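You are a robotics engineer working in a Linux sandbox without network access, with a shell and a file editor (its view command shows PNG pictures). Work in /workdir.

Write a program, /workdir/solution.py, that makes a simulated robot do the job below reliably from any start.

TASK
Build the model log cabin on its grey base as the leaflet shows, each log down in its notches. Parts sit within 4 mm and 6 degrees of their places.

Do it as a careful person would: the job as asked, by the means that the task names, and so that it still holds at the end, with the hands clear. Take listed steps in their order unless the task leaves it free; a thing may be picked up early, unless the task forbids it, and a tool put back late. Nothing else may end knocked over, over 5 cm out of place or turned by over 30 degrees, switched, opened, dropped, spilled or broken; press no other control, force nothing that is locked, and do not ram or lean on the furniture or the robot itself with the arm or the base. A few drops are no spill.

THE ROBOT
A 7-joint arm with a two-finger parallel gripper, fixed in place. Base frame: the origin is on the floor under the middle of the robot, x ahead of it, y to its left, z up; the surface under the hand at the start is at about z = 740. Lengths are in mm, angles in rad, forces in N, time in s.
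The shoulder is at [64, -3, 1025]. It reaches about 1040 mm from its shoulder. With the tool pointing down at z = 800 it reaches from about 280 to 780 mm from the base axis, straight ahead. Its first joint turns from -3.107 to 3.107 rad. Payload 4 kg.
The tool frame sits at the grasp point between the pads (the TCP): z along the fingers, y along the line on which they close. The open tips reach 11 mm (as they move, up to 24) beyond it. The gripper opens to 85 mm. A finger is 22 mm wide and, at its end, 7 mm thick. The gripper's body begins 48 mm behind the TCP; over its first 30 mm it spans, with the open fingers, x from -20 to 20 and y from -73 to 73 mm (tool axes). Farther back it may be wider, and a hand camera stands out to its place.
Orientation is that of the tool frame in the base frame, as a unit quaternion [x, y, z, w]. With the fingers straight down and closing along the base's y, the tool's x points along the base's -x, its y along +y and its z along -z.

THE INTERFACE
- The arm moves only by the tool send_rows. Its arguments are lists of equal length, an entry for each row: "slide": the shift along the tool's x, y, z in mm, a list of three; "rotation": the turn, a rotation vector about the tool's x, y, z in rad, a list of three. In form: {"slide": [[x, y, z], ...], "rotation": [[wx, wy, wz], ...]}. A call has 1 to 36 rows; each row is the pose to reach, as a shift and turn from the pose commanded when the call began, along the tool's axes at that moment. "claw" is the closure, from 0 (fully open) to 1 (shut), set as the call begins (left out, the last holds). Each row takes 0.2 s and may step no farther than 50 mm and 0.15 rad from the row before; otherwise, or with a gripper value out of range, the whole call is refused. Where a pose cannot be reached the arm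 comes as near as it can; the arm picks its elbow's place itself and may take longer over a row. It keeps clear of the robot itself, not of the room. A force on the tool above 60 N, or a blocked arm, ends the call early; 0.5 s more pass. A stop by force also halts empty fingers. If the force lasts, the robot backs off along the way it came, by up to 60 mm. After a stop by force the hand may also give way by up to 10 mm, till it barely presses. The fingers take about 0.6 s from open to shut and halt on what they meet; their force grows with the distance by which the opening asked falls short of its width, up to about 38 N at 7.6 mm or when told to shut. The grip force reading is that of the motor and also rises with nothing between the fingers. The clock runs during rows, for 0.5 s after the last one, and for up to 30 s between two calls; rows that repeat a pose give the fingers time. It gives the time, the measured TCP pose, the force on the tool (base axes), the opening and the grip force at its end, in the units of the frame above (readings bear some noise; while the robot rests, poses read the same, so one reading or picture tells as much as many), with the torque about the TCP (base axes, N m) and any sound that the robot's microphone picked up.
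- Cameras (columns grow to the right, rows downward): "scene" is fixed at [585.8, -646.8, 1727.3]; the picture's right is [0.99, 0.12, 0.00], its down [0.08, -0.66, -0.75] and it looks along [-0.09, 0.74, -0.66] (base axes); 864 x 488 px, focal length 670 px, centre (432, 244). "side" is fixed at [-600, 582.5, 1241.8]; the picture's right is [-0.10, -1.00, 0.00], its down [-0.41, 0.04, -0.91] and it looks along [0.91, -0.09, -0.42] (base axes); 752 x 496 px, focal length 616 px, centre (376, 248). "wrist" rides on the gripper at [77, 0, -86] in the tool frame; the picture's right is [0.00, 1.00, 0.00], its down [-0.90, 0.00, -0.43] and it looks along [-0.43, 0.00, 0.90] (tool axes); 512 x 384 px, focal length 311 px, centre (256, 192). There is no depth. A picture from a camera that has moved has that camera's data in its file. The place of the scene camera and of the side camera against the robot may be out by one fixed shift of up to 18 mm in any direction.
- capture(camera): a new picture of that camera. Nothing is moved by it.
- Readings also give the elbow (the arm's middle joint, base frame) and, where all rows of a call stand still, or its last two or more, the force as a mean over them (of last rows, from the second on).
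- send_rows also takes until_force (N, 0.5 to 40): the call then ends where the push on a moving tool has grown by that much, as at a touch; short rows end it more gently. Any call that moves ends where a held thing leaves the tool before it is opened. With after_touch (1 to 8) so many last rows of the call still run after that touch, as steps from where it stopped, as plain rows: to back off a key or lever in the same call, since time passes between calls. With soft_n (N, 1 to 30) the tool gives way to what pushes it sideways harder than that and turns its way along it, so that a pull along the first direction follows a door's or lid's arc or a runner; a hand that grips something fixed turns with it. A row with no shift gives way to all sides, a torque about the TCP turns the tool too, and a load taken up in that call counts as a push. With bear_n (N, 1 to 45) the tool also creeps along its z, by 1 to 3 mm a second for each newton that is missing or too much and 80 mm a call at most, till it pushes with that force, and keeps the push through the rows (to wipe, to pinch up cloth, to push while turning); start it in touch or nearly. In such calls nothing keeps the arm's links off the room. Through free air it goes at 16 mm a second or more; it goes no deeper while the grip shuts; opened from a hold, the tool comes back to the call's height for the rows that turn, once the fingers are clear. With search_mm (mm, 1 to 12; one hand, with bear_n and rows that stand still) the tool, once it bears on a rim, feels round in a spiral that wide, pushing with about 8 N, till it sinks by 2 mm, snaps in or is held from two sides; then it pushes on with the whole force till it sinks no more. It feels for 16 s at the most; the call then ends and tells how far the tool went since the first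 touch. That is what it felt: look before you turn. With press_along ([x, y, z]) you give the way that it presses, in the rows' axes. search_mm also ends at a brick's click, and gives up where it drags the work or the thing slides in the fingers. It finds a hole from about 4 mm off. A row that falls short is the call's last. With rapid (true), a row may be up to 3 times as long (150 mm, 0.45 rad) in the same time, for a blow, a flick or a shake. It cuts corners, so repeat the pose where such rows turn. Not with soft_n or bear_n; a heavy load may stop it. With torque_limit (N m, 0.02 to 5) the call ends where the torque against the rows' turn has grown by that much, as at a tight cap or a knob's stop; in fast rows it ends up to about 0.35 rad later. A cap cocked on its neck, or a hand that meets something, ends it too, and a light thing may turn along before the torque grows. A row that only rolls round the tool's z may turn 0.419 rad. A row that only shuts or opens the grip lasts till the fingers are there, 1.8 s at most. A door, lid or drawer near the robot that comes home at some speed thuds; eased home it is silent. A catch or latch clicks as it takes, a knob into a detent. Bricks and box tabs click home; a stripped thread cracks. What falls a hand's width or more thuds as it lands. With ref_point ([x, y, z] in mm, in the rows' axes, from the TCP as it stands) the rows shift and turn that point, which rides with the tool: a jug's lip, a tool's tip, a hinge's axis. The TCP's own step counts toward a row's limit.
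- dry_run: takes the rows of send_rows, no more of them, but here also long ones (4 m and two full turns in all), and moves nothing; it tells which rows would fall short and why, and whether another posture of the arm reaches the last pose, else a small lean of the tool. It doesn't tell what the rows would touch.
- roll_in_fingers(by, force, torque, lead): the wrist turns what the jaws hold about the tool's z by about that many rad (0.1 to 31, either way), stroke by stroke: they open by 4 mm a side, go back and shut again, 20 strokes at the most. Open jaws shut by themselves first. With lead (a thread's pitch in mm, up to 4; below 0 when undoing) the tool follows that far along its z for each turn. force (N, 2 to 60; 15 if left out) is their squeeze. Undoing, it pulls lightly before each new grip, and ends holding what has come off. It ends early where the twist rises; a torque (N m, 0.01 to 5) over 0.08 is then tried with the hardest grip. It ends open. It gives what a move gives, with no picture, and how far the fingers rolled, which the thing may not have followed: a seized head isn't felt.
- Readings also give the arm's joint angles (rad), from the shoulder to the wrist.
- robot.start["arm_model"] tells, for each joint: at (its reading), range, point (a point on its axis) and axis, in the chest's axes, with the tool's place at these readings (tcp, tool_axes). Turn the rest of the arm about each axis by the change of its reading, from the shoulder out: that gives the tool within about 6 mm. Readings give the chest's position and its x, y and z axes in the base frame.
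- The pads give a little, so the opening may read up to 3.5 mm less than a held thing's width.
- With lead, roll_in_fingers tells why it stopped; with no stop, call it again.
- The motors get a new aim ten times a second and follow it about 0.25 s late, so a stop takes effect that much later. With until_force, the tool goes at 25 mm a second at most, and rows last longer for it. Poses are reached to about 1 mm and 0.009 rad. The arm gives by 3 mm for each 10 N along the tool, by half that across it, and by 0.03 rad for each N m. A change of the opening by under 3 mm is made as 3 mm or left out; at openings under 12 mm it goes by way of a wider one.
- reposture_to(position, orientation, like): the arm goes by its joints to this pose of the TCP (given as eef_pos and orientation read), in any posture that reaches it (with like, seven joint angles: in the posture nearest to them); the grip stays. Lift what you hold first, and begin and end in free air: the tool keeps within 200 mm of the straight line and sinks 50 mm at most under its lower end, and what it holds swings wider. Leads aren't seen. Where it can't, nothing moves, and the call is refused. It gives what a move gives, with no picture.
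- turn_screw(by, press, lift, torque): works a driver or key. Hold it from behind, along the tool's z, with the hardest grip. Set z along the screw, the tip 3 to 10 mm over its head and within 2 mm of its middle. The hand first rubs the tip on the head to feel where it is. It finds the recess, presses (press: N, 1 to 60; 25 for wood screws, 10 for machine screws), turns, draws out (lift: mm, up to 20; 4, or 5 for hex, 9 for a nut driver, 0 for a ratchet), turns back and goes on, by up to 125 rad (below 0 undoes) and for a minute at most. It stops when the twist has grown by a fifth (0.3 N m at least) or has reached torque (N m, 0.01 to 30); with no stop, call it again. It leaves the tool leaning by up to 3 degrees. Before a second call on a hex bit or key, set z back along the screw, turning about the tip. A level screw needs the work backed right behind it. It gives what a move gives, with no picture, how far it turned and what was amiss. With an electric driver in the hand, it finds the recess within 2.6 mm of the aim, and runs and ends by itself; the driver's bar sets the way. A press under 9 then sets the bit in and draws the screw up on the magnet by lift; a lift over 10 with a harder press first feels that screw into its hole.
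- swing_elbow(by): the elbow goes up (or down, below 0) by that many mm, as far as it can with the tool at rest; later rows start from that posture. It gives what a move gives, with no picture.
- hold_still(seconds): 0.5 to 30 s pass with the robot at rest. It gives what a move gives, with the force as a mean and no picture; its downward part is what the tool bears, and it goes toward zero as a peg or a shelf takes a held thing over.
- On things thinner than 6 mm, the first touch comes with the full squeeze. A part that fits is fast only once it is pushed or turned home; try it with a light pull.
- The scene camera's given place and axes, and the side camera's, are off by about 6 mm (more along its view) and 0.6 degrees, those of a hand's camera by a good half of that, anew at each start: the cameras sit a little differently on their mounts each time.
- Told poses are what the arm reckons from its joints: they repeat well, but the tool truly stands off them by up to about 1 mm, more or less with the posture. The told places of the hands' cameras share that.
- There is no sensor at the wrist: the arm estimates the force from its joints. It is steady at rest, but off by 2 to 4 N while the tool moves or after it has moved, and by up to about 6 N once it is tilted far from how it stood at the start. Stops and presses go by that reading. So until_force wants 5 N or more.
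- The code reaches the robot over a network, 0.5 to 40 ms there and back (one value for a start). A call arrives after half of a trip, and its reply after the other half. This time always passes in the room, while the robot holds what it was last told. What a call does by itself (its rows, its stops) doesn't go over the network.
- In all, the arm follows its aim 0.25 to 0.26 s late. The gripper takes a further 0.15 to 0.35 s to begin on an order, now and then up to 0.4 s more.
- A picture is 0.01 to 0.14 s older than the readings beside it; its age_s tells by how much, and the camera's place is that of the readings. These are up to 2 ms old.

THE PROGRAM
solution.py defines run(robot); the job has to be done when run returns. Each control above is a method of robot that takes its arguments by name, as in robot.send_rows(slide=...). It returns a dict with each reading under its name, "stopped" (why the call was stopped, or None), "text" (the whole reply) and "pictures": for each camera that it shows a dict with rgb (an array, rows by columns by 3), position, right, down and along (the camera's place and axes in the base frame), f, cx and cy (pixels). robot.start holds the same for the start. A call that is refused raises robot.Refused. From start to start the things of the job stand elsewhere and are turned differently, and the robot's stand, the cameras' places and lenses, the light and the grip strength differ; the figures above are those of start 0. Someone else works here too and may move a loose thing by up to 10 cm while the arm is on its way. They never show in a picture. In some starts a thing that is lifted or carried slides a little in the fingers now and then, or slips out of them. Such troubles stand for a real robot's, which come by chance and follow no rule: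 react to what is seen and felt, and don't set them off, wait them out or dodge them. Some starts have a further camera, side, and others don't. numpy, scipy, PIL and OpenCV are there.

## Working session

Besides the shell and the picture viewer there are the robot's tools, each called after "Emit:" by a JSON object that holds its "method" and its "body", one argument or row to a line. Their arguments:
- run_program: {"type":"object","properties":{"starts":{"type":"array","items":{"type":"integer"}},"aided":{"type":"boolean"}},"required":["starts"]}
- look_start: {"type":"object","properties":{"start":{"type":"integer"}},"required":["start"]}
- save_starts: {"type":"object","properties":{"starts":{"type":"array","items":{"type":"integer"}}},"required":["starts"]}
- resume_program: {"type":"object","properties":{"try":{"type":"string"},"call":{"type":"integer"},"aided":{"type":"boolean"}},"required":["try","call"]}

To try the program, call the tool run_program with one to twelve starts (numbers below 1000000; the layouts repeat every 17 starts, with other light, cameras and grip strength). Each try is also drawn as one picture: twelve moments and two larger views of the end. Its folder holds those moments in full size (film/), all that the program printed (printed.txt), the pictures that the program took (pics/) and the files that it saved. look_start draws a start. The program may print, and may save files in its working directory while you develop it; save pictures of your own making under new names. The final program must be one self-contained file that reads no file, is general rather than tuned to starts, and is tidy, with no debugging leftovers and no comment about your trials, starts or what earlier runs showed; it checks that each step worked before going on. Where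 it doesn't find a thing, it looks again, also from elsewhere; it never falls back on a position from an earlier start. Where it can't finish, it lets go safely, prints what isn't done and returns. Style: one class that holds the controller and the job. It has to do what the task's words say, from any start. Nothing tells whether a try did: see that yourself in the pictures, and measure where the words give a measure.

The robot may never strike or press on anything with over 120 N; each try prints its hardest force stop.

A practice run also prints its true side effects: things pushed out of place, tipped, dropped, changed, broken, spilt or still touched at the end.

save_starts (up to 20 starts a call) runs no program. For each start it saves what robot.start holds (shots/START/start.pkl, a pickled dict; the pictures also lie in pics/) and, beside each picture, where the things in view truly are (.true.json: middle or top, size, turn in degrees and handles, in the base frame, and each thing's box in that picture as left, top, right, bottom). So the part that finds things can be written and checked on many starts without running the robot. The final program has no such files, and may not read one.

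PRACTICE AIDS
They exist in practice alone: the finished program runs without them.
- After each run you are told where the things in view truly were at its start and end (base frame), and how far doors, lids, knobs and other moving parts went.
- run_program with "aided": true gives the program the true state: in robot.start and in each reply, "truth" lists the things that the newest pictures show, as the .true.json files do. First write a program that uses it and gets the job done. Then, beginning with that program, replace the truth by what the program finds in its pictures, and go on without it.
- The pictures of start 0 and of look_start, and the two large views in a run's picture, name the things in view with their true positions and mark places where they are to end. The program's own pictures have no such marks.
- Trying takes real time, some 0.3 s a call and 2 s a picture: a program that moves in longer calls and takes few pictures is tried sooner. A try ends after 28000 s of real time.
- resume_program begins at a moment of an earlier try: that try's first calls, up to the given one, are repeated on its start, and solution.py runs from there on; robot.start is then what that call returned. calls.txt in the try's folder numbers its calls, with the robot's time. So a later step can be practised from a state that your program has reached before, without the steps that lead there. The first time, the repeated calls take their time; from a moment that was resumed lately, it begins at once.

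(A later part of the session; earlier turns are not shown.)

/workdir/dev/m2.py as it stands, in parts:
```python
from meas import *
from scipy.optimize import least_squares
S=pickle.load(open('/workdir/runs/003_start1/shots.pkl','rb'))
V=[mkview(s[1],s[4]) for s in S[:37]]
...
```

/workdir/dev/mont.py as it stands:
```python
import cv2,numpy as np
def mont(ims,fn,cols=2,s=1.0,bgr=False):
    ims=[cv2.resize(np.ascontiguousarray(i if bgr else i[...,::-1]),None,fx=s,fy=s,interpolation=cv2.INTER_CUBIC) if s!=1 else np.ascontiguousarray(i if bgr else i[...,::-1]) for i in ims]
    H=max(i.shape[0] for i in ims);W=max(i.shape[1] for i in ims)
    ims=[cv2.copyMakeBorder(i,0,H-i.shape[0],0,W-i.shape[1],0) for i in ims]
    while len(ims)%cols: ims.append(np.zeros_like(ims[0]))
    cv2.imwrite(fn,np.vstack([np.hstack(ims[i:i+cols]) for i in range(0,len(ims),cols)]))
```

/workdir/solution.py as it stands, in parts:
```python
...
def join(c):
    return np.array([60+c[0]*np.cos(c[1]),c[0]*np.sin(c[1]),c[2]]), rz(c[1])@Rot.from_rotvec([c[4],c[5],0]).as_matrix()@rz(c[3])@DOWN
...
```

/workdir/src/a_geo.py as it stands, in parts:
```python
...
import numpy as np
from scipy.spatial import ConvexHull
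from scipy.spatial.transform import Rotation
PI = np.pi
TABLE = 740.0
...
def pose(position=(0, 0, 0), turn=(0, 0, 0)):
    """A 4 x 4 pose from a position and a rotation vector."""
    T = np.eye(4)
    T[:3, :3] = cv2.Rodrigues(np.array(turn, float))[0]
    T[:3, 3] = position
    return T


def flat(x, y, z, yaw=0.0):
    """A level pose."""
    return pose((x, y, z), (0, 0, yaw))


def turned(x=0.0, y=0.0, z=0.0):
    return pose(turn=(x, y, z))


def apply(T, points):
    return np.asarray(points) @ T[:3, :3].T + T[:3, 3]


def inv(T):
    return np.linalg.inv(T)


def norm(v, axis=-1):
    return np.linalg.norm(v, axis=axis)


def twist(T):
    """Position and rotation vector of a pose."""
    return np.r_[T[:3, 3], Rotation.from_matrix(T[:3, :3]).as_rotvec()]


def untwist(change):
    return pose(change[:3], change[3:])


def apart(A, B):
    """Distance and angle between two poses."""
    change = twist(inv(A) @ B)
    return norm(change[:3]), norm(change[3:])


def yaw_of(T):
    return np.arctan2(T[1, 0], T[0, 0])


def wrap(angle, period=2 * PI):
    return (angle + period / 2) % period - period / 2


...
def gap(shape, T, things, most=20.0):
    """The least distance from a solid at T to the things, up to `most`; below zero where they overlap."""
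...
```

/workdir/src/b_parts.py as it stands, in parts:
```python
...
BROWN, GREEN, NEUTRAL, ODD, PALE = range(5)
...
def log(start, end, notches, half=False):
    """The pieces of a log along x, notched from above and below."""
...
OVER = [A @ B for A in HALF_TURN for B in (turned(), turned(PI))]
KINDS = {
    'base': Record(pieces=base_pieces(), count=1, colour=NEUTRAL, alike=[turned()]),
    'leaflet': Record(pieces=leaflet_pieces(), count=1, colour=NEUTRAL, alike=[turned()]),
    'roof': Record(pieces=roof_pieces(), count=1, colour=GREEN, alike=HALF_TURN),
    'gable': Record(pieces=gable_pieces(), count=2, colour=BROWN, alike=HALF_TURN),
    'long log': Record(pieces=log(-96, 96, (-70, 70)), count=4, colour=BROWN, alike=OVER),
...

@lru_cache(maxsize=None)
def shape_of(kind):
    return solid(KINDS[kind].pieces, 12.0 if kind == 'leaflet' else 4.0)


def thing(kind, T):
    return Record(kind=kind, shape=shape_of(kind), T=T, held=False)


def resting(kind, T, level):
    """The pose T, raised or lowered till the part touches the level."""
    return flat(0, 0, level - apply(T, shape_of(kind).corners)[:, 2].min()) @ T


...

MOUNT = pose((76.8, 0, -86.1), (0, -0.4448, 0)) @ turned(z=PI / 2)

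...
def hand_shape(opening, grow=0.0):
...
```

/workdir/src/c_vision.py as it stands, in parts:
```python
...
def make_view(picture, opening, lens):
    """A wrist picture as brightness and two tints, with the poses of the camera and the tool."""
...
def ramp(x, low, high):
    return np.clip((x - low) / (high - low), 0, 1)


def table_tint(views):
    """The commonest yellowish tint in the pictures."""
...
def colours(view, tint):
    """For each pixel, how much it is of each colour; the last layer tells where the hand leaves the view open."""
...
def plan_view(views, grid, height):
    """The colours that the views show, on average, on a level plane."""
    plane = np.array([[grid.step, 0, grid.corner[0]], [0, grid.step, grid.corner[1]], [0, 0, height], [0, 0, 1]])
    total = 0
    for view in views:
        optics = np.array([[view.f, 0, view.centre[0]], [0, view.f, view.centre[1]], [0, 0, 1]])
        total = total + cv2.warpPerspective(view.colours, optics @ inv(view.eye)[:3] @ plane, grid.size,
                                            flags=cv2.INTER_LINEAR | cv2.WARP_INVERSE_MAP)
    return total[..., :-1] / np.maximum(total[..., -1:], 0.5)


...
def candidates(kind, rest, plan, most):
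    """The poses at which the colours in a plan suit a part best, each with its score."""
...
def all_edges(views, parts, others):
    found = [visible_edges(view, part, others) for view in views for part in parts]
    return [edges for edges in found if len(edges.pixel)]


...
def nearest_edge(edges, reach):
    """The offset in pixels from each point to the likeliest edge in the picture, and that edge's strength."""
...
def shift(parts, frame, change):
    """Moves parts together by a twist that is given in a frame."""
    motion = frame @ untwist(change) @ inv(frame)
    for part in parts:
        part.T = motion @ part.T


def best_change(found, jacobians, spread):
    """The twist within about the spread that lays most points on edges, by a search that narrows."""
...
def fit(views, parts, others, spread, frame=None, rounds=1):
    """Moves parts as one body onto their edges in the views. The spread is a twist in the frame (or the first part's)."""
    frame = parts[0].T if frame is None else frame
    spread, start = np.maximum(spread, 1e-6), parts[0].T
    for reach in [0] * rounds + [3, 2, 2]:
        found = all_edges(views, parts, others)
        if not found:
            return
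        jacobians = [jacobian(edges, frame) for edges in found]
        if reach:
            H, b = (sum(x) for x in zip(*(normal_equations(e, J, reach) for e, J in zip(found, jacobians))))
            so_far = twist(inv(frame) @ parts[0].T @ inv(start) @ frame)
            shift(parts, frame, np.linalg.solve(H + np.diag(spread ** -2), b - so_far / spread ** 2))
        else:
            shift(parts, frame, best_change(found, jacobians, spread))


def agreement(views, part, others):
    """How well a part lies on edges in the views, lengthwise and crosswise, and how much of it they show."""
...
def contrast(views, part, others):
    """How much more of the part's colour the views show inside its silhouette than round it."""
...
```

```bash
cd /workdir && python - <<'E'
s=open('src/c_vision.py').read()
s=s.replace('''    spread, start = np.maximum(spread, 1e-6), parts[0].T
''','''    spread, start, H = np.maximum(spread, 1e-6), parts[0].T, np.zeros((6, 6))
''').replace('''        if not found:
            return
''','''        if not found:
            break
''').replace('''            shift(parts, frame, best_change(found, jacobians, spread))
''','''            shift(parts, frame, best_change(found, jacobians, spread))
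    return H
''').replace('''    return total[..., :-1] / np.maximum(total[..., -1:], 0.5)
''','''    return total / np.maximum(total[..., -1:], 0.5)
''')
s+='''

def calibrate(views, base, lens):
    """The camera's true seat against its told one, from several views of the base; moves the base to suit."""
    sights = []
    for view in views:
        seen = thing('base', base.T)
        H = fit([view], [seen], [], np.array([4, 4, 4, 0.015, 0.015, 0.015]), rounds=2)
        score, shown = agreement([view], seen, [])
        if shown > 150:
            wobble = np.diag([0.3, 0.3, 0.3, 0.001, 0.001, 0.001]) ** 2
            weight = np.linalg.cholesky(inv(inv(H + 1e-6 * np.eye(6)) + wobble)).T
            sights.append((view.told, inv(view.eye) @ seen.T, weight))
    level = flat(*base.T[:2, 3], TABLE, yaw_of(base.T))
    prior = np.array([4, 4, 4, 0.01, 0.01, 0.01, 30, 30, 0.7, 0.001, 0.001, 0.2])

    def misfit(x):
        return np.concatenate([weight @ twist(inv(told @ untwist(x[:6]) @ seen) @ level @ untwist(x[6:]))
                               for told, seen, weight in sights] + [x / prior])

    x = least_squares(misfit, np.r_[twist(lens), np.zeros(6)], x_scale=prior, loss='cauchy', f_scale=2.5).x
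    base.T = flat(*(level @ untwist(x[6:]))[:3, 3], yaw_of(level) + x[11])
    return untwist(x[:6])
'''
open('src/c_vision.py','w').write(s)
s=open('src/a_geo.py').read()
s=s.replace("from scipy.spatial import ConvexHull","from scipy.optimize import least_squares\nfrom scipy.spatial import ConvexHull")
open('src/a_geo.py','w').write(s)
E
cat > src/d_motion.py <<'E'


# ---------------------------------------------------------------- the job

class Unfinished(Exception):
    """The job can't go on."""


class CabinBuilder:
    """Moves the arm, keeps track of the parts and builds the cabin."""

    def __init__(self, robot):
        self.robot, self.reading = robot, robot.start
        joints = np.array(robot.start['arm_model']['point'])
        self.shoulder = np.array(robot.start['chest position']) + (*joints[0, :2], joints[1, 2])
        self.lens, self.tint, self.bias = np.eye(4), None, np.zeros(3)
        self.take_in(robot.start['pictures']['wrist'])
        self.aim = self.tool()
        self.things, self.held, self.outline, self.level = [], None, None, TABLE

    # ------------------------------------------------------------ moving

    def tool(self):
        return pose(self.reading['eef_pos'] + self.bias, Rotation.from_quat(self.reading['orientation']).as_rotvec())

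    def send(self, poses, opening=None, **options):
        """Runs through the poses. Returns why the arm stopped early, or None."""
        if opening is not None:
            options['claw'] = float(np.interp(opening, OPENINGS, CLAWS))
        for first in range(0, len(poses), 36):
            rows = poses[first:first + 36]
            steps = np.array([twist(inv(self.aim) @ T) for T in rows])
            self.reading = self.robot.send_rows(slide=steps[:, :3].tolist(), rotation=steps[:, 3:].tolist(), **options)
            distance, angle = apart(rows[-1], self.tool())
            if self.reading['stopped'] or distance > 4 or angle > 0.04:
                self.aim = self.tool()
                return self.reading['stopped'] or 'fell short'
            self.aim = rows[-1] @ untwist(0.15 * twist(inv(rows[-1]) @ self.tool()))

    def polar(self, T):
        """Radius, bearing and height of a tool pose, with its turn and its lean against that bearing."""
        x, y = T[:2, 3] - self.shoulder[:2]
        local = turned(z=-np.arctan2(y, x))[:3, :3] @ T[:3, :3]
        lean = np.cross((0, 0, -1), local[:, 2])
        lean *= np.arctan2(norm(lean), -local[2, 2]) / max(norm(lean), 1e-9)
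        return np.r_[np.hypot(x, y), np.arctan2(y, x), T[2, 3], yaw_of(turned(*-lean)[:3, :3] @ local), lean[:2]]

    def cartesian(self, polar):
        radius, bearing, height, turn, *lean = polar
        return flat(*self.shoulder[:2], height, bearing) @ pose((radius, 0, 0), (*lean, 0)) @ turned(z=turn) @ DOWN

    def posture(self, T):
        """For tool poses: how far the wrist is from the shoulder, and about how it is bent and rolled."""
        wrist = T[..., :3, 3] - HAND * T[..., :3, 2] - self.shoulder
        span = norm(wrist)[..., None]
        out = wrist / span
        up = (0, 0, 1) - out * out[..., 2:]
        cosine = np.clip((span ** 2 + FOREARM ** 2 - UPPER_ARM ** 2) / (2 * span * FOREARM), -1, 1)
        forearm = out * cosine - up / norm(up)[..., None] * np.sqrt(1 - cosine ** 2)
        x, y, z = np.moveaxis((forearm[..., None] * T[..., :3, :3]).sum(-2), -1, 0)
        return span[..., 0], np.arccos(np.clip(z, -1, 1)), np.abs(np.arctan2(y, x))

    def strain(self, T):
        """What tool poses cost the arm; infinite where it can't take them."""
        span, bend, roll = self.posture(T)
        cost = 0.1 * roll + ramp(roll, 2.2, 2.7) + 0.5 * ramp(span, SPAN - 20, SPAN) + ramp(-bend, -0.5, -0.25)
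        return np.where((span < SPAN) & (span > 300) & (bend > 0.25) & (bend < 1.95) & (roll < 2.7), cost, np.inf)

    def within_reach(self, T):
        """The tool pose, drawn toward the shoulder if it lies too far."""
        wrist = T[:3, 3] - HAND * T[:3, 2] - self.shoulder
        most = np.sqrt(max((SPAN + 2) ** 2 - wrist[2] ** 2, 0))
        return flat(*(wrist[:2] * min(0, most / norm(wrist[:2]) - 1)), 0) @ T

    def path(self, corners, step=40.0):
        """Rows from the present aim through the corners, on arcs round the robot."""
        rows = [self.aim]
        for corner in corners:
            a, b = self.polar(rows[-1]), self.polar(corner)
            effort = norm((b - a)[:3] * (1, max(a[0], b[0]), 1)) / step
            effort = max(effort, (abs(b[1] - a[1] + b[3] - a[3]) + norm(b[4:] - a[4:]) + 0.6 * abs(b[1] - a[1])) / 0.13)
            if effort > 0.002:
                shares = np.linspace(0, 1, int(effort) + 2)[1:]
                rows += [self.within_reach(self.cartesian(a + (b - a) * share)) for share in shares]
            rows.append(rows[-1])
        return rows[1:]

    def clearance(self, T, things, most):
        """The least distance of the hand, and of what it holds, from the things."""
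        most = gap(hand_shape(round(self.reading['opening'])), T, things, most)
        return gap(self.held.part.shape, T @ self.held.seat, things, most) if self.held else most

    def lowest(self, T):
        """The height of the lowest point of the hand and of what it holds."""
        low = apply(T, hand_shape(round(self.reading['opening'])).corners)[:, 2].min()
        return min(low, apply(T @ self.held.seat, self.held.part.shape.corners)[:, 2].min()) if self.held else low

    def others(self, *parts):
        """All known things but these and the one in the hand."""
        return [x for x in self.things if not x.held and all(x is not part for part in parts)]

    def travel(self, end, opening=None):
        """Goes to a pose over and round all known things. Returns why the arm stopped early, or None."""
        def raised(T, height):
            return flat(0, 0, max(0, self.level + height - self.lowest(T))) @ T

        things, best = self.others(), (-np.inf, None)
        sheet = [x for x in things if x.kind == 'leaflet']
        for height, inward in sorted(itertools.product((45, 65, 85, 110, 140, 180, 230), (0, 70, 140, 220)),
                                     key=lambda way: way[0] + way[1] / 5):
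            corners = [raised(T, height if self.held else max(height, 70)) for T in (self.aim, end)]
            if inward:
                limit = max(max(self.polar(T)[0] for T in corners) - inward, 400)
                corners[1:1] = [self.cartesian(np.minimum(self.polar(T), (limit, *[np.inf] * 5))) for T in corners]
            first = len(self.path(corners[:1]))
            room = 18.0
            for T in self.path(corners, 25.0)[first:]:
                room = min(self.clearance(T, things, room), self.clearance(T, sheet, room + 12) - 12)
                if room < min(best[0], 15):
                    break
            if room > best[0] + 1:
                best = room, corners
            if room >= 15:
                break
        return self.send(self.path(best[1] + [end]), opening)
E
python - <<'E'
s=open('/workdir/src/b_parts.py').read()
s=s.replace("MOUNT = pose(","""UPPER_ARM, FOREARM, HAND, SPAN = 420.8, 314.4, 309.5, 728.0
OPENINGS = (0, 8.8, 12.4, 17.2, 21.2, 25.2, 29.2, 34.4, 42.4, 51.2, 68.4, 85.2)
CLAWS = (1, 0.9, 0.85, 0.8, 0.75, 0.7, 0.65, 0.6, 0.5, 0.4, 0.2, 0)
DOWN = turned(PI)
MOUNT = pose(""")
open('/workdir/src/b_parts.py','w').write(s)
E
cat > src/e_look.py <<'E'

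    # ------------------------------------------------------------ looking

    def take_in(self, picture):
        view = make_view(picture, self.reading['opening'], self.lens)
        self.bias = view.hand.T[:3, 3] - self.reading['eef_pos']
        if self.tint is not None:
            view.colours = colours(view, self.tint)
        return view

    def look(self):
        return self.take_in(self.robot.capture(camera='wrist')['pictures']['wrist'])

    def viewpoint(self, target, distance, turn=0.0, tilt=0.0):
        """The tool pose from which the camera sees the target in its middle; with no tilt, from straight above."""
        bearing = np.arctan2(*(target[:2] - self.shoulder[:2])[::-1])
        return (flat(*target, bearing + turn) @ turned(y=tilt) @ pose((0, 0, distance))
                @ DOWN @ turned(z=PI / 2) @ inv(MOUNT))

    def work_bearings(self):
        """Between which bearings the scene camera shows brown things at the table's height."""
        picture = self.robot.capture(camera='scene')['pictures']['scene']
        tones = np.log(np.asarray(picture['rgb'], np.float32) + 10)
        brown = (tones[..., 0] - tones[..., 1] > 0.3) & (tones[..., 1] - tones[..., 2] > 0.3)
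        row, column = np.nonzero(cv2.erode(brown.astype(np.uint8), np.ones((2, 2))))
        rays = picture['along'] + (np.outer(column - picture['cx'], picture['right'])
                                   + np.outer(row - picture['cy'], picture['down'])) / picture['f']
        spots = (picture['position'] + rays * (TABLE + 15 - picture['position'][2]) / rays[:, 2:] - self.shoulder)[:, :2]
        spots = spots[(norm(spots) > 280) & (norm(spots) < 950)]
        if len(spots) < 200:
            return self.polar(self.aim)[1] + np.array([-1.3, 1.3])
        return np.percentile(np.arctan2(spots[:, 1], spots[:, 0]), (1, 99))

    def survey(self, low, high, radii=(490, 730)):
        """Views from above, on arcs between two bearings."""
        bearings = np.linspace(low, high, int((high - low) / 0.3) + 2)
        if self.polar(self.aim)[1] > bearings.mean():
            bearings = bearings[::-1]
        self.send(self.path([flat(0, 0, max(0, TABLE + 320 - self.aim[2, 3])) @ self.aim]), 85)
        views = []
        for radius in radii:
            for bearing in bearings:
                spot = np.r_[self.shoulder[:2] + radius * np.array([np.cos(bearing), np.sin(bearing)]), TABLE]
                self.send(self.path([self.viewpoint(spot, 430)]))
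                views.append(self.look())
            bearings = bearings[::-1]
        return views

    def plan(self, views):
        """An empty set of plan views that covers what the views show."""
        eyes = np.array([view.eye[:2, 3] for view in views])
        corner = eyes.min(0) - 420
        return Record(views=views, corner=corner, step=2.0, level=self.level, layers={},
                      size=tuple(int(n) for n in (eyes.max(0) + 420 - corner) / 2))

    def find_table(self, views):
        """Takes the table's tint and outline from the views."""
        self.tint = table_tint(views)
        for view in views:
            view.colours = colours(view, self.tint)
        plan = self.plan(views)
        top = plan_view(views, plan, TABLE)
        bare = cv2.blur((top[..., -1] - top[..., ODD] > 0.5) * 1.0, (15, 15)) > 0.8
        _, labels, stats, _ = cv2.connectedComponentsWithStats(bare.astype(np.uint8))
        if len(stats) < 2:
            raise Unfinished('no table is to be seen')
        cells = np.argwhere(labels == 1 + stats[1:, cv2.CC_STAT_AREA].argmax())[:, ::-1]
        self.outline = cv2.convexHull((plan.corner + cells * plan.step).astype(np.float32))[:, 0]

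    def missing(self, kind):
        return KINDS[kind].count - sum(x.kind == kind for x in self.things)

    def judge(self, views, part):
        """How well edges and colours bear out that a part is where it is thought to be."""
        others = self.others(part)
        return agreement(views, part, others)[0] * max(contrast(views, part, others), 0)

    def detect(self, views, kinds):
        """Adds to the known things those missing parts that the views show standing on the table."""
        plan = self.plan(views)

        def cells(points):
            return cv2.convexHull(((points[:, :2] - plan.corner) / plan.step).astype(np.int32))

        for kind in filter(self.missing, kinds):
            area = cv2.fillConvexPoly(np.zeros(plan.size[::-1], np.uint8), cells(self.outline), 1)
            for known in self.others():
                cv2.fillConvexPoly(area, cells(apply(known.T, known.shape.corners)), 0)
            plan.area = cv2.erode(area, np.ones((7, 7))) > 0
            found = []
            for _, T in candidates(kind, resting(kind, turned(), 0), plan, 2 * self.missing(kind) + 8):
                part = thing(kind, T)
                near = sorted(views, key=lambda view: norm(view.eye[:2, 3] - T[:2, 3]))[:6]
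                fit(near, [part], self.others(), np.array([3, 3, 0.5, 0, 0, min(0.15, 3 / part.shape.radius)]))
                part.score = self.judge(near, part)
                found.append(part)
            for part in sorted(found, key=lambda part: -part.score):
                if self.missing(kind) and part.score > KINDS[kind].least and gap(part.shape, part.T, self.others()) > -3:
                    self.things.append(part)

    def seat_camera(self, views):
        """Looks at the base from several sides and works out how the camera really sits on the hand."""
        self.base = next(x for x in self.things if x.kind == 'base')
        close = []
        for turn, distance in ((-1.9, 250), (-1.0, 300), (0, 230), (1.0, 260), (1.9, 290)):
            ways = [self.viewpoint(self.base.T[:3, 3], distance, turn * share, tilt)
                    for share in (1, 0.8, 0.6) for tilt in (0.45, 0.3, 0.15, 0.6, 0)]
            ways = [T for T in ways if np.isfinite(self.strain(T)) and self.clearance(T, self.others(), 40) > 30]
            if ways and not self.travel(ways[0]):
                close.append(self.look())
        useful = close + sorted(views, key=lambda view: norm(view.eye[:2, 3] - self.base.T[:2, 3]))[:5]
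        for _ in range(2):
            self.lens = calibrate(useful, self.base, self.lens)
            for view in views + close:
                view.eye = view.told @ self.lens
        self.level = self.base.T[2, 3]
        return close
E
sed -i 's/^KINDS = {/KINDS = {/' src/b_parts.py
python - <<'E'
s=open('/workdir/src/b_parts.py').read()
s=s.replace('''

@lru_cache(maxsize=None)
def shape_of''','''for _k in KINDS.values(): _k.least = 0.05


@lru_cache(maxsize=None)
def shape_of''')
open('/workdir/src/b_parts.py','w').write(s)
E
cat > dev/dbg_survey.py <<'E'


import pickle, time
class Dbg(CabinBuilder):
    pics=[]
    def take_in(self, picture):
        self.pics.append((picture, self.reading['opening'])); return super().take_in(picture)
    def send(self, poses, opening=None, **k):
        r=super().send(poses, opening, **k)
        if r: print('STOP',r,self.reading['joint angles'])
        return r
def run(robot):
    b=Dbg(robot); b.pics.clear()
    V=b.survey(*b.work_bearings()); b.find_table(V); b.detect(V,('base','leaflet','roof'))
    close=b.seat_camera(V)
    print(len(close),twist(b.lens).round(3),b.base.T[:3,3].round(1), apply(b.base.T,(0,-6,12)).round(1),np.degrees(yaw_of(b.base.T)).round(1))
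    pickle.dump((b.pics,len(V),robot.start),open('survey.pkl','wb'))
E
cat > build.sh <<'E'
#!/bin/bash
cd /workdir; cat src/[a-y]_*.py ${1:-src/z_run.py} > solution.py; python -m py_compile solution.py && wc -l solution.py
E
chmod +x build.sh; ./build.sh dev/dbg_survey.py
cat > dev/lib.py <<'E'
import sys,pickle,time,json,glob; sys.path.insert(0,'/workdir/dev')
open('/workdir/tmp/_all.py','w').write(''.join(open(f).read() for f in sorted(glob.glob('/workdir/src/[a-y]_*.py'))))
exec(compile(open('/workdir/tmp/_all.py').read(),'/workdir/tmp/_all.py','exec'))
from mont import mont
np.set_printoptions(suppress=True,precision=2,linewidth=170)
def drawv(view,rgb,parts,others=None,k=2):
    im=cv2.resize(rgb,None,fx=k,fy=k,interpolation=cv2.INTER_CUBIC)
    im=np.clip(255*(im/230.)**.8,0,255).astype(np.uint8)
    for e in all_edges([view],parts,parts if others is None else others):
        r,w=nearest_edge(e,2)
        for u,t,rr,ww in zip(e.pixel,e.tangent,r,w):
            p=(u+.5)*k-.5; cv2.line(im,tuple(np.round((p-t*k*.6)*16).astype(int)),tuple(np.round((p+t*k*.6)*16).astype(int)),(0,255,255) if abs(rr)<.9 and ww>.15 else (255,0,255),1,cv2.LINE_AA,4)
    return im
def truth(k):
    T={}
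    for f in glob.glob(f'/workdir/shots/{k%17}/pics/*.true.json'):
        for t in json.load(open(f))['things']: T[(t['name'],tuple(t['centre']))]=t
    return list(T.values())
E
cat > dev/t3.py <<'E'
from lib import *
class Fake:
    Refused=Exception
    def __init__(s,k):
        s.start=pickle.load(open(f'/workdir/shots/{k}/start.pkl','rb')); s.S=pickle.load(open(f'/workdir/runs/005_start{k}/shots.pkl','rb'))
        s.T=pose(s.start['eef_pos'],Rotation.from_quat(s.start['orientation']).as_rotvec()); s.n=0
    def send_rows(s,slide,rotation,**k):
        P=[s.T]+[s.T@pose(a,b) for a,b in zip(slide,rotation)]
        d=np.array([apart(a,b) for a,b in zip(P,P[1:])]).max(0); assert d[0]<50 and d[1]<.15,d
        s.T=P[-1]; s.n+=len(slide)
        return dict(s.start,eef_pos=s.T[:3,3].tolist(),orientation=Rotation.from_matrix(s.T[:3,:3]).as_quat())
    def capture(s,camera):
        if camera=='scene': return s.start
        C=s.T@MOUNT; return dict(pictures=dict(wrist=dict(s.start['pictures']['wrist'],position=C[:3,3],right=C[:3,0],down=C[:3,1],along=C[:3,2])))
r=Fake(3); b=CabinBuilder(r); V=b.survey(*b.work_bearings()); print(len(V),r.n,V[0].eye)
V=[make_view(s[1],s[4],np.eye(4)) for s in r.S]; b.find_table(V); b.detect(V,('base','leaflet','roof')); t=time.time(); print(len(b.seat_camera(V)),time.time()-t,r.n)
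E
cd dev; python t3.py
```

```text
817 solution.py
14 105 [[   0.77   -0.64    0.    374.11]
 [  -0.64   -0.77   -0.    375.99]
 [   0.     -0.     -1.   1169.98]
 [   0.      0.      0.      1.  ]]
5 1.606839656829834 182
```

Emit:
{"method": "run_program", "body": {
  "starts": [2,4,5,6,8,9]
}}

```text
start 2: the program ran to its end; ended at 59 s after 44 calls; force stops 0; side effects: none; picture: runs/006_start2/film.png
truly, at the start (base frame, mm): cabin base middle [476.0, 360.0, 752.0], turned -36.0 degrees; cabin door middle [440.0, 175.0, 767.0], turned -72.0 degrees; cross log middle [216.0, 394.0, 751.0], turned -49.0 degrees; cross log middle [83.0, 380.0, 751.0], turned -47.0 degrees; long log middle [509.0, 5.0, 751.0], turned -57.0 degrees; short log middle [696.0, -146.0, 751.0], turned -140.0 degrees; short log middle [750.0, -31.0, 751.0], turned -159.0 degrees; cross log middle [358.0, 269.0, 751.0], turned 141.0 degrees; cross log middle [139.0, 488.0, 751.0], turned 39.0 degrees; long log middle [549.0, 58.0, 751.0], turned -39.0 degrees; short log middle [795.0, 119.0, 751.0], turned -164.0 degrees; short log middle [744.0, 258.0, 751.0], turned -40.0 degrees; cross log middle [80.0, 633.0, 751.0], turned 45.0 degrees; cross log middle [108.0, 560.0, 751.0], turned 38.0 degrees; long log middle [584.0, 89.0, 751.0], turned -45.0 degrees; long log middle [615.0, 140.0, 751.0], turned -34.0 degrees
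truly, at the end (base frame, mm): cabin base middle [476.0, 360.0, 752.0], turned -36.0 degrees; cabin door middle [440.0, 175.0, 767.0], turned -72.0 degrees; cross log middle [216.0, 394.0, 751.0], turned -49.0 degrees; cross log middle [83.0, 380.0, 751.0], turned -47.0 degrees; long log middle [509.0, 5.0, 751.0], turned -57.0 degrees; short log middle [696.0, -146.0, 751.0], turned -140.0 degrees; short log middle [750.0, -31.0, 751.0], turned -159.0 degrees; cross log middle [358.0, 269.0, 751.0], turned 141.0 degrees; cross log middle [139.0, 488.0, 751.0], turned 39.0 degrees; long log middle [549.0, 58.0, 751.0], turned -39.0 degrees; short log middle [795.0, 119.0, 751.0], turned -164.0 degrees; short log middle [744.0, 258.0, 751.0], turned -40.0 degrees; cross log middle [80.0, 633.0, 751.0], turned 45.0 degrees; cross log middle [108.0, 560.0, 751.0], turned 38.0 degrees; long log middle [584.0, 89.0, 751.0], turned -45.0 degrees; long log middle [615.0, 140.0, 751.0], turned -34.0 degrees
5 [ 9.600e-01 -1.684e+00  3.363e+00 -5.000e-03  6.000e-03 -2.000e-03] [478.5 365.9 739.8] [475.  361.1 751.8] -35.8

start 4: the program ran to its end; ended at 55 s after 40 calls; force stops 0; side effects: none; picture: runs/006_start4/film.png
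truly, at the start (base frame, mm): cabin base middle [724.0, 124.0, 752.0], turned 95.0 degrees; cabin door middle [551.0, 136.0, 767.0], turned -121.0 degrees; cross log middle [504.0, 276.0, 751.0], turned -3.0 degrees; cross log middle [582.0, 340.0, 751.0], turned -172.0 degrees; long log middle [451.0, -186.0, 751.0], turned -91.0 degrees; short log middle [455.0, -351.0, 751.0], turned 111.0 degrees; short log middle [566.0, -411.0, 751.0], turned -147.0 degrees; cross log middle [568.0, 417.0, 751.0], turned 22.0 degrees; cross log middle [579.0, 620.0, 751.0], turned -175.0 degrees; long log middle [526.0, -186.0, 751.0], turned -85.0 degrees; short log middle [750.0, -283.0, 751.0], turned -130.0 degrees; short log middle [558.0, -334.0, 751.0], turned 1.0 degrees; cross log middle [488.0, 495.0, 751.0], turned 2.0 degrees; cross log middle [640.0, 562.0, 751.0], turned -2.0 degrees; long log middle [600.0, -161.0, 751.0], turned -87.0 degrees; long log middle [667.0, -372.0, 751.0], turned 88.0 degrees
truly, at the end (base frame, mm): cabin base middle [724.0, 124.0, 752.0], turned 95.0 degrees; cabin door middle [551.0, 136.0, 767.0], turned -121.0 degrees; cross log middle [504.0, 276.0, 751.0], turned -3.0 degrees; cross log middle [582.0, 340.0, 751.0], turned -172.0 degrees; long log middle [451.0, -186.0, 751.0], turned -91.0 degrees; short log middle [455.0, -351.0, 751.0], turned 111.0 degrees; short log middle [566.0, -411.0, 751.0], turned -147.0 degrees; cross log middle [568.0, 417.0, 751.0], turned 22.0 degrees; cross log middle [579.0, 620.0, 751.0], turned -175.0 degrees; long log middle [526.0, -186.0, 751.0], turned -85.0 degrees; short log middle [750.0, -283.0, 751.0], turned -130.0 degrees; short log middle [558.0, -334.0, 751.0], turned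 1.0 degrees; cross log middle [488.0, 495.0, 751.0], turned 2.0 degrees; cross log middle [640.0, 562.0, 751.0], turned -2.0 degrees; long log middle [600.0, -161.0, 751.0], turned -87.0 degrees; long log middle [667.0, -372.0, 751.0], turned 88.0 degrees
5 [ 2.182e+00  1.637e+00  6.443e+00 -8.000e-03 -3.000e-03  2.000e-03] [719.3 124.2 740. ] [725.2 124.7 752. ] 94.9

start 5: the program ran to its end; ended at 56 s after 40 calls; force stops 0; side effects: none; picture: runs/006_start5/film.png
truly, at the start (base frame, mm): cabin base middle [437.0, 513.0, 752.0], turned 150.0 degrees; cabin door middle [357.0, 307.0, 767.0], turned -22.0 degrees; cross log middle [170.0, 488.0, 751.0], turned 48.0 degrees; cross log middle [138.0, 527.0, 751.0], turned 40.0 degrees; long log middle [445.0, 140.0, 751.0], turned -45.0 degrees; short log middle [853.0, 225.0, 751.0], turned 136.0 degrees; short log middle [659.0, -7.0, 751.0], turned 82.0 degrees; cross log middle [82.0, 563.0, 751.0], turned 47.0 degrees; cross log middle [70.0, 617.0, 751.0], turned 46.0 degrees; long log middle [475.0, 192.0, 751.0], turned -45.0 degrees; short log middle [698.0, 231.0, 751.0], turned -38.0 degrees; short log middle [562.0, 28.0, 751.0], turned -72.0 degrees; cross log middle [8.0, 645.0, 751.0], turned 33.0 degrees; cross log middle [-54.0, 760.0, 751.0], turned -25.0 degrees; long log middle [529.0, 231.0, 751.0], turned -48.0 degrees; long log middle [552.0, 269.0, 751.0], turned -45.0 degrees
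truly, at the end (base frame, mm): cabin base middle [437.0, 513.0, 752.0], turned 150.0 degrees; cabin door middle [357.0, 307.0, 767.0], turned -22.0 degrees; cross log middle [170.0, 488.0, 751.0], turned 48.0 degrees; cross log middle [138.0, 527.0, 751.0], turned 40.0 degrees; long log middle [445.0, 140.0, 751.0], turned -45.0 degrees; short log middle [853.0, 225.0, 751.0], turned 136.0 degrees; short log middle [659.0, -7.0, 751.0], turned 82.0 degrees; cross log middle [82.0, 563.0, 751.0], turned 47.0 degrees; cross log middle [70.0, 617.0, 751.0], turned 46.0 degrees; long log middle [475.0, 192.0, 751.0], turned -45.0 degrees; short log middle [698.0, 231.0, 751.0], turned -38.0 degrees; short log middle [562.0, 28.0, 751.0], turned -72.0 degrees; cross log middle [8.0, 645.0, 751.0], turned 33.0 degrees; cross log middle [-54.0, 760.0, 751.0], turned -25.0 degrees; long log middle [529.0, 231.0, 751.0], turned -48.0 degrees; long log middle [552.0, 269.0, 751.0], turned -45.0 degrees
5 [-1.040e-01  3.062e+00  2.399e+00 -8.000e-03  7.000e-03 -2.000e-03] [434.9 509.  739.6] [437.9 514.1 751.6] 149.8

start 6: the program ran to its end; ended at 55 s after 40 calls; force stops 0; side effects: none; picture: runs/006_start6/film.png
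truly, at the start (base frame, mm): cabin base middle [482.0, 495.0, 752.0], turned 134.0 degrees; cabin door middle [337.0, 282.0, 767.0], turned -40.0 degrees; cross log middle [333.0, 379.0, 751.0], turned 36.0 degrees; cross log middle [260.0, 449.0, 751.0], turned 14.0 degrees; long log middle [497.0, 72.0, 751.0], turned -49.0 degrees; short log middle [686.0, -9.0, 751.0], turned 28.0 degrees; short log middle [860.0, 121.0, 751.0], turned -167.0 degrees; cross log middle [158.0, 482.0, 751.0], turned 59.0 degrees; cross log middle [166.0, 570.0, 751.0], turned 47.0 degrees; long log middle [559.0, 149.0, 751.0], turned -37.0 degrees; short log middle [776.0, 192.0, 751.0], turned 33.0 degrees; short log middle [498.0, 293.0, 751.0], turned -129.0 degrees; cross log middle [110.0, 603.0, 751.0], turned 38.0 degrees; cross log middle [64.0, 713.0, 751.0], turned 51.0 degrees; long log middle [744.0, 372.0, 751.0], turned 138.0 degrees; long log middle [621.0, 183.0, 751.0], turned -45.0 degrees
truly, at the end (base frame, mm): cabin base middle [482.0, 495.0, 752.0], turned 134.0 degrees; cabin door middle [337.0, 282.0, 767.0], turned -40.0 degrees; cross log middle [333.0, 379.0, 751.0], turned 36.0 degrees; cross log middle [260.0, 449.0, 751.0], turned 14.0 degrees; long log middle [497.0, 72.0, 751.0], turned -49.0 degrees; short log middle [686.0, -9.0, 751.0], turned 28.0 degrees; short log middle [860.0, 121.0, 751.0], turned -167.0 degrees; cross log middle [158.0, 482.0, 751.0], turned 59.0 degrees; cross log middle [166.0, 570.0, 751.0], turned 47.0 degrees; long log middle [559.0, 149.0, 751.0], turned -37.0 degrees; short log middle [776.0, 192.0, 751.0], turned 33.0 degrees; short log middle [498.0, 293.0, 751.0], turned -129.0 degrees; cross log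 middle [110.0, 603.0, 751.0], turned 38.0 degrees; cross log middle [64.0, 713.0, 751.0], turned 51.0 degrees; long log middle [744.0, 372.0, 751.0], turned 138.0 degrees; long log middle [621.0, 183.0, 751.0], turned -45.0 degrees
5 [ 1.088 -2.476 -0.404 -0.004 -0.003  0.003] [477.3 491.3 739.6] [481.7 495.5 751.6] 133.9

start 8: the program ran to its end; ended at 60 s after 44 calls; force stops 0; side effects: none; picture: runs/006_start8/film.png
truly, at the start (base frame, mm): cabin base middle [562.0, 102.0, 752.0], turned -97.0 degrees; cabin door middle [426.0, -9.0, 767.0], turned -100.0 degrees; cross log middle [389.0, 210.0, 751.0], turned -63.0 degrees; cross log middle [438.0, 333.0, 751.0], turned 0.0 degrees; long log middle [380.0, -111.0, 751.0], turned -90.0 degrees; short log middle [375.0, -355.0, 751.0], turned -23.0 degrees; short log middle [566.0, -316.0, 751.0], turned 115.0 degrees; cross log middle [416.0, 382.0, 751.0], turned 3.0 degrees; cross log middle [410.0, 474.0, 751.0], turned -28.0 degrees; long log middle [422.0, -150.0, 751.0], turned -90.0 degrees; short log middle [468.0, -232.0, 751.0], turned -82.0 degrees; short log middle [726.0, 5.0, 751.0], turned -104.0 degrees; cross log middle [613.0, 528.0, 751.0], turned -34.0 degrees; cross log middle [483.0, 609.0, 751.0], turned 78.0 degrees; long log middle [577.0, -140.0, 751.0], turned -93.0 degrees; long log middle [524.0, -149.0, 751.0], turned -96.0 degrees
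truly, at the end (base frame, mm): cabin base middle [562.0, 102.0, 752.0], turned -97.0 degrees; cabin door middle [426.0, -9.0, 767.0], turned -100.0 degrees; cross log middle [389.0, 210.0, 751.0], turned -63.0 degrees; cross log middle [438.0, 333.0, 751.0], turned 0.0 degrees; long log middle [380.0, -111.0, 751.0], turned -90.0 degrees; short log middle [375.0, -355.0, 751.0], turned -23.0 degrees; short log middle [566.0, -316.0, 751.0], turned 115.0 degrees; cross log middle [416.0, 382.0, 751.0], turned 3.0 degrees; cross log middle [410.0, 474.0, 751.0], turned -28.0 degrees; long log middle [422.0, -150.0, 751.0], turned -90.0 degrees; short log middle [468.0, -232.0, 751.0], turned -82.0 degrees; short log middle [726.0, 5.0, 751.0], turned -104.0 degrees; cross log middle [613.0, 528.0, 751.0], turned -34.0 degrees; cross log middle [483.0, 609.0, 751.0], turned 78.0 degrees; long log middle [577.0, -140.0, 751.0], turned -93.0 degrees; long log middle [524.0, -149.0, 751.0], turned -96.0 degrees
5 [ 1.3190e+00 -3.3240e+00 -1.0152e+01 -0.0000e+00  6.0000e-03  8.0000e-03] [568.4 100.8 739. ] [562.4 101.5 751. ] -96.6

start 9: the program ran to its end; ended at 55 s after 40 calls; force stops 0; side effects: none; picture: runs/006_start9/film.png
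truly, at the start (base frame, mm): cabin base middle [514.0, 468.0, 752.0], turned -47.0 degrees; cabin door middle [356.0, 328.0, 767.0], turned -40.0 degrees; cross log middle [297.0, 476.0, 751.0], turned 48.0 degrees; cross log middle [222.0, 489.0, 751.0], turned 52.0 degrees; long log middle [511.0, 152.0, 751.0], turned -46.0 degrees; short log middle [653.0, -11.0, 751.0], turned -120.0 degrees; short log middle [769.0, -41.0, 751.0], turned 56.0 degrees; cross log middle [47.0, 738.0, 751.0], turned -147.0 degrees; cross log middle [234.0, 634.0, 751.0], turned 47.0 degrees; long log middle [565.0, 167.0, 751.0], turned -39.0 degrees; short log middle [807.0, 33.0, 751.0], turned -40.0 degrees; short log middle [882.0, 134.0, 751.0], turned 28.0 degrees; cross log middle [192.0, 665.0, 751.0], turned 46.0 degrees; cross log middle [118.0, 658.0, 751.0], turned 45.0 degrees; long log middle [603.0, 209.0, 751.0], turned -44.0 degrees; long log middle [647.0, 229.0, 751.0], turned -46.0 degrees
truly, at the end (base frame, mm): cabin base middle [514.0, 468.0, 752.0], turned -47.0 degrees; cabin door middle [356.0, 328.0, 767.0], turned -40.0 degrees; cross log middle [297.0, 476.0, 751.0], turned 48.0 degrees; cross log middle [222.0, 489.0, 751.0], turned 52.0 degrees; long log middle [511.0, 152.0, 751.0], turned -46.0 degrees; short log middle [653.0, -11.0, 751.0], turned -120.0 degrees; short log middle [769.0, -41.0, 751.0], turned 56.0 degrees; cross log middle [47.0, 738.0, 751.0], turned -147.0 degrees; cross log middle [234.0, 634.0, 751.0], turned 47.0 degrees; long log middle [565.0, 167.0, 751.0], turned -39.0 degrees; short log middle [807.0, 33.0, 751.0], turned -40.0 degrees; short log middle [882.0, 134.0, 751.0], turned 28.0 degrees; cross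 log middle [192.0, 665.0, 751.0], turned 46.0 degrees; cross log middle [118.0, 658.0, 751.0], turned 45.0 degrees; long log middle [603.0, 209.0, 751.0], turned -44.0 degrees; long log middle [647.0, 229.0, 751.0], turned -46.0 degrees
5 [-1.5680e+00  1.0580e+00 -1.3932e+01 -7.0000e-03 -2.0000e-03  2.0000e-03] [517.2 470.9 738.7] [512.8 466.8 750.7] -47.2
```

```bash
cd /workdir && sed -i 's/prior = np.array(\[4, 4, 4, 0.01/prior = np.array([4, 4, 12, 0.01/; s/np.array(\[4, 4, 4, 0.015, 0.015, 0.015\]), rounds=2/np.array([5, 5, 6, 0.015, 0.015, 0.015]), rounds=2/' src/c_vision.py && cat >> dev/lib.py <<'E'
def load(fn,calib=True):
    pics,n,start=pickle.load(open(fn,'rb'))[:3]
    b=CabinBuilder(Record(start=start)); A=[make_view(p,o,np.eye(4)) for p,o in pics]
    for v,(p,o) in zip(A,pics): v.rgb=p['rgb']
    V=A[:n]; b.find_table(V); b.detect(V,('base','leaflet','roof')); close=A[n:n+5]
    for v in close: v.colours=colours(v,b.tint)
    b.base=b.things[0]
    useful = close + sorted(V, key=lambda view: norm(view.eye[:2, 3] - b.base.T[:2, 3]))[:5]
    for _ in range(3):
        b.lens=calibrate(useful,b.base,b.lens)
        for v in A: v.eye=v.told@b.lens
        if calib>1: print(twist(b.lens)*[1,1,1,1e3,1e3,1e3],b.base.T[:3,3],np.array([agreement([v],b.base,[])[0] for v in useful]))
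    b.level=b.base.T[2,3]; b.things=[b.base]
    return b,V,close
E
cat > dev/t4.py <<'E'
from lib import *
for k in map(int,sys.argv[1:]):
    print('---',k); b,V,close=load(glob.glob(f'/workdir/runs/*_start{k}/survey.pkl')[0],2); TR=truth(k); t=time.time()
    b.detect(V+close,KINDS)
    for kind in list(KINDS)[1:]:
        o=[]
        for p in b.things:
            if p.kind==kind:
                d=sorted([(norm(np.array(x['centre'][:2])-p.T[:2,3]),np.degrees(wrap(yaw_of(p.T)-np.radians(x['yaw']),2*PI if 'short' in kind else PI))) for x in TR if kind in x['name']])
                o.append(f'{p.score:.2f}'+(f'({d[0][0]:.0f},{d[0][1]:.0f})' if d else ''))
        print(kind,*o,end=' | ')
    print(f'{time.time()-t:.1f}s')
    pickle.dump((b.lens,[(p.kind,p.T) for p in b.things],b.outline),open(f'/workdir/tmp/det{k}.pkl','wb'))
E
cd dev; python t4.py 2 4 5 6 8 9
```

```text
--- 2
[ 1.14 -1.38  3.04 -3.71  5.21 -1.88] [478.44 365.99 739.95] [0.52 0.53 0.51 0.5  0.54 0.56 0.56 0.58 0.58 0.52]
[ 1.03 -1.56  3.18 -4.21  5.59 -1.8 ] [478.45 365.96 739.83] [0.52 0.53 0.51 0.5  0.54 0.56 0.56 0.58 0.58 0.52]
[ 0.92 -1.74  3.38 -4.61  5.77 -2.09] [478.47 366.01 739.74] [0.52 0.53 0.51 0.5  0.53 0.56 0.56 0.58 0.58 0.52]
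leaflet 0.15 | roof 0.47 | gable 0.51 0.50 | long log 0.58(1,-0) 0.56(1,0) 0.55(1,-0) 0.54(1,-0) | cross log 0.60(1,-0) 0.57(1,0) 0.57(2,0) 0.54(1,-0) 0.53(0,0) 0.46(1,-0) | short log 0.59(0,-0) 0.58(1,0) 0.53(1,0) 0.45(1,-0) | beam 0.24 | door 0.26(1,4) | chimney 0.41 | 11.0s
--- 4
[ 2.1   1.63  6.38 -8.1  -2.73  1.87] [719.29 124.18 740.01] [0.57 0.55 0.46 0.55 0.58 0.58 0.52 0.59 0.55 0.55]
[ 2.09  1.33  6.66 -8.91 -2.68  1.78] [719.27 124.18 739.76] [0.57 0.55 0.46 0.56 0.59 0.58 0.52 0.61 0.56 0.55]
[ 2.18  1.36  6.73 -8.78 -2.91  1.77] [719.29 124.19 739.74] [0.57 0.55 0.46 0.56 0.59 0.58 0.52 0.61 0.56 0.55]
leaflet 0.18 | roof 0.54 | gable 0.49 0.47 | long log 0.55(2,-1) 0.55(2,-0) 0.51(1,0) 0.50(2,-0) | cross log 0.62(2,0) 0.62(2,-0) 0.59(2,-0) 0.57(1,0) 0.56(1,0) 0.51(2,-0) | short log 0.61(2,-0) 0.60(1,0) 0.60(2,-0) 0.56(2,-0) | beam 0.29 | door 0.34(1,-0) | chimney | 11.2s
--- 5
[ 0.07  3.44  2.22 -7.24  6.08 -1.68] [434.81 508.98 739.93] [0.48 0.48 0.44 0.49 0.52 0.49 0.51 0.51 0.52 0.41]
[-0.1   3.21  2.27 -7.89  6.58 -1.43] [434.81 508.91 739.79] [0.48 0.48 0.45 0.49 0.52 0.49 0.51 0.51 0.52 0.4 ]
[-0.08  3.08  2.29 -8.15  6.65 -1.6 ] [434.86 508.92 739.74] [0.48 0.48 0.45 0.5  0.52 0.49 0.5  0.51 0.52 0.4 ]
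leaflet 0.17 | roof 0.56 | gable 0.40 0.37 | long log 0.41(1,-0) 0.40(1,-0) 0.40(1,-0) 0.39(1,0) | cross log 0.50(1,-0) 0.49(1,-0) 0.46(1,0) 0.44(2,-0) 0.44(2,0) 0.39(2,-0) | short log 0.49(1,0) 0.47(1,1) 0.47(0,-0) 0.47(1,-1) | beam 0.25 | door 0.29(1,2) | chimney 0.17 | 10.6s
--- 6
[ 1.1  -2.46 -0.29 -3.81 -3.23  3.89] [477.36 491.37 739.58] [0.5  0.53 0.47 0.55 0.55 0.55 0.5  0.55 0.56 0.49]
[ 1.07 -2.53 -0.51 -4.16 -3.06  3.24] [477.33 491.31 739.66] [0.5  0.53 0.46 0.55 0.55 0.56 0.5  0.56 0.55 0.49]
[ 1.17 -2.56 -0.42 -4.21 -3.47  3.55] [477.33 491.34 739.62] [0.5  0.53 0.47 0.55 0.55 0.55 0.5  0.56 0.55 0.49]
leaflet 0.15 | roof 0.55 | gable 0.45 0.44 | long log 0.53(1,-0) 0.52(1,-0) 0.50(1,-0) 0.44(1,0) | cross log 0.55(1,0) 0.55(1,0) 0.53(0,0) 0.52(1,-0) 0.51(1,-0) 0.51(1,0) | short log 0.57(1,-0) 0.55(1,0) 0.52(1,-0) 0.47(1,-0) | beam 0.26 | door 0.29(2,0) | chimney | 10.0s
--- 8
[  1.51  -3.14 -10.19   0.29   5.06   7.64] [568.34 100.83 739.13] [0.55 0.57 0.55 0.6  0.55 0.61 0.63 0.55 0.58 0.58]
[  1.34  -3.1  -10.41   0.39   5.59   8.09] [568.39 100.81 739.22] [0.54 0.57 0.56 0.6  0.56 0.62 0.64 0.55 0.58 0.59]
[  1.24  -3.28 -10.16   0.14   5.77   7.47] [568.42 100.79 739.02] [0.54 0.57 0.56 0.6  0.57 0.61 0.63 0.54 0.58 0.59]
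leaflet 0.18 | roof 0.54 | gable 0.56 0.54 | long log 0.54(1,-0) 0.54(2,0) 0.52(1,0) 0.49(1,-0) | cross log 0.65(1,0) 0.59(1,-0) 0.59(1,0) 0.57(1,0) 0.56(1,0) 0.54(1,0) | short log 0.61(1,-0) 0.61(1,0) 0.60(2,0) 0.56(1,0) | beam 0.22 | door 0.32(1,0) | chimney | 10.9s
--- 9
[ -1.6    1.37 -13.93  -5.99  -1.63   2.46] [517.21 470.83 738.9 ] [0.56 0.55 0.52 0.55 0.54 0.52 0.58 0.49 0.55 0.56]
[ -1.63   1.14 -14.08  -6.54  -1.45   2.55] [517.25 470.88 738.82] [0.56 0.55 0.52 0.55 0.55 0.52 0.59 0.49 0.55 0.56]
[ -1.66   1.28 -14.18  -6.26  -1.35   2.49] [517.25 470.87 738.95] [0.56 0.55 0.52 0.55 0.55 0.52 0.59 0.49 0.55 0.56]
leaflet 0.27 | roof 0.51 | gable 0.56 0.47 | long log 0.54(2,-0) 0.53(1,-0) 0.50(2,-0) 0.50(1,0) | cross log 0.60(2,-0) 0.59(2,-0) 0.58(2,0) 0.56(2,-0) 0.54(2,-0) 0.50(2,-0) | short log 0.59(2,-1) 0.57(2,-0) 0.55(2,0) 0.51(2,-1) | beam 0.21 | door 0.29(2,1) | chimney 0.42 | 10.1s
```

```bash
cd /workdir && cat > dev/t5.py <<'E'
from lib import *
ims=[]
for k in (4,6,8):
    b,V,close=load(glob.glob(f'/workdir/runs/*_start{k}/survey.pkl')[0]); L,P,_=pickle.load(open(f'/workdir/tmp/det{k}.pkl','rb'))
    b.things=[thing(*p) for p in P]; plan=b.plan(V+close); M=plan_view(V+close,plan,780)
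    c=((b.base.T[:2,3]*.85-plan.corner)/2).astype(int)
    ims.append(cv2.resize(np.dstack([(M[c[1]-130:c[1]+130,c[0]-130:c[0]+130,ODD]*255).astype(np.uint8)]*3),(600,600)))
    lf=[p for p in b.things if p.kind=='leaflet'][0]
    v=min(V,key=lambda v:norm(v.eye[:2,3]-lf.T[:2,3]))
    ims.append(drawv(v,v.rgb,b.things,k=1.5))
mont(ims[::2]+ims[1::2],'/workdir/tmp/a.png',3,.85)
E
cd dev; python t5.py
```

```text
(no output)
```

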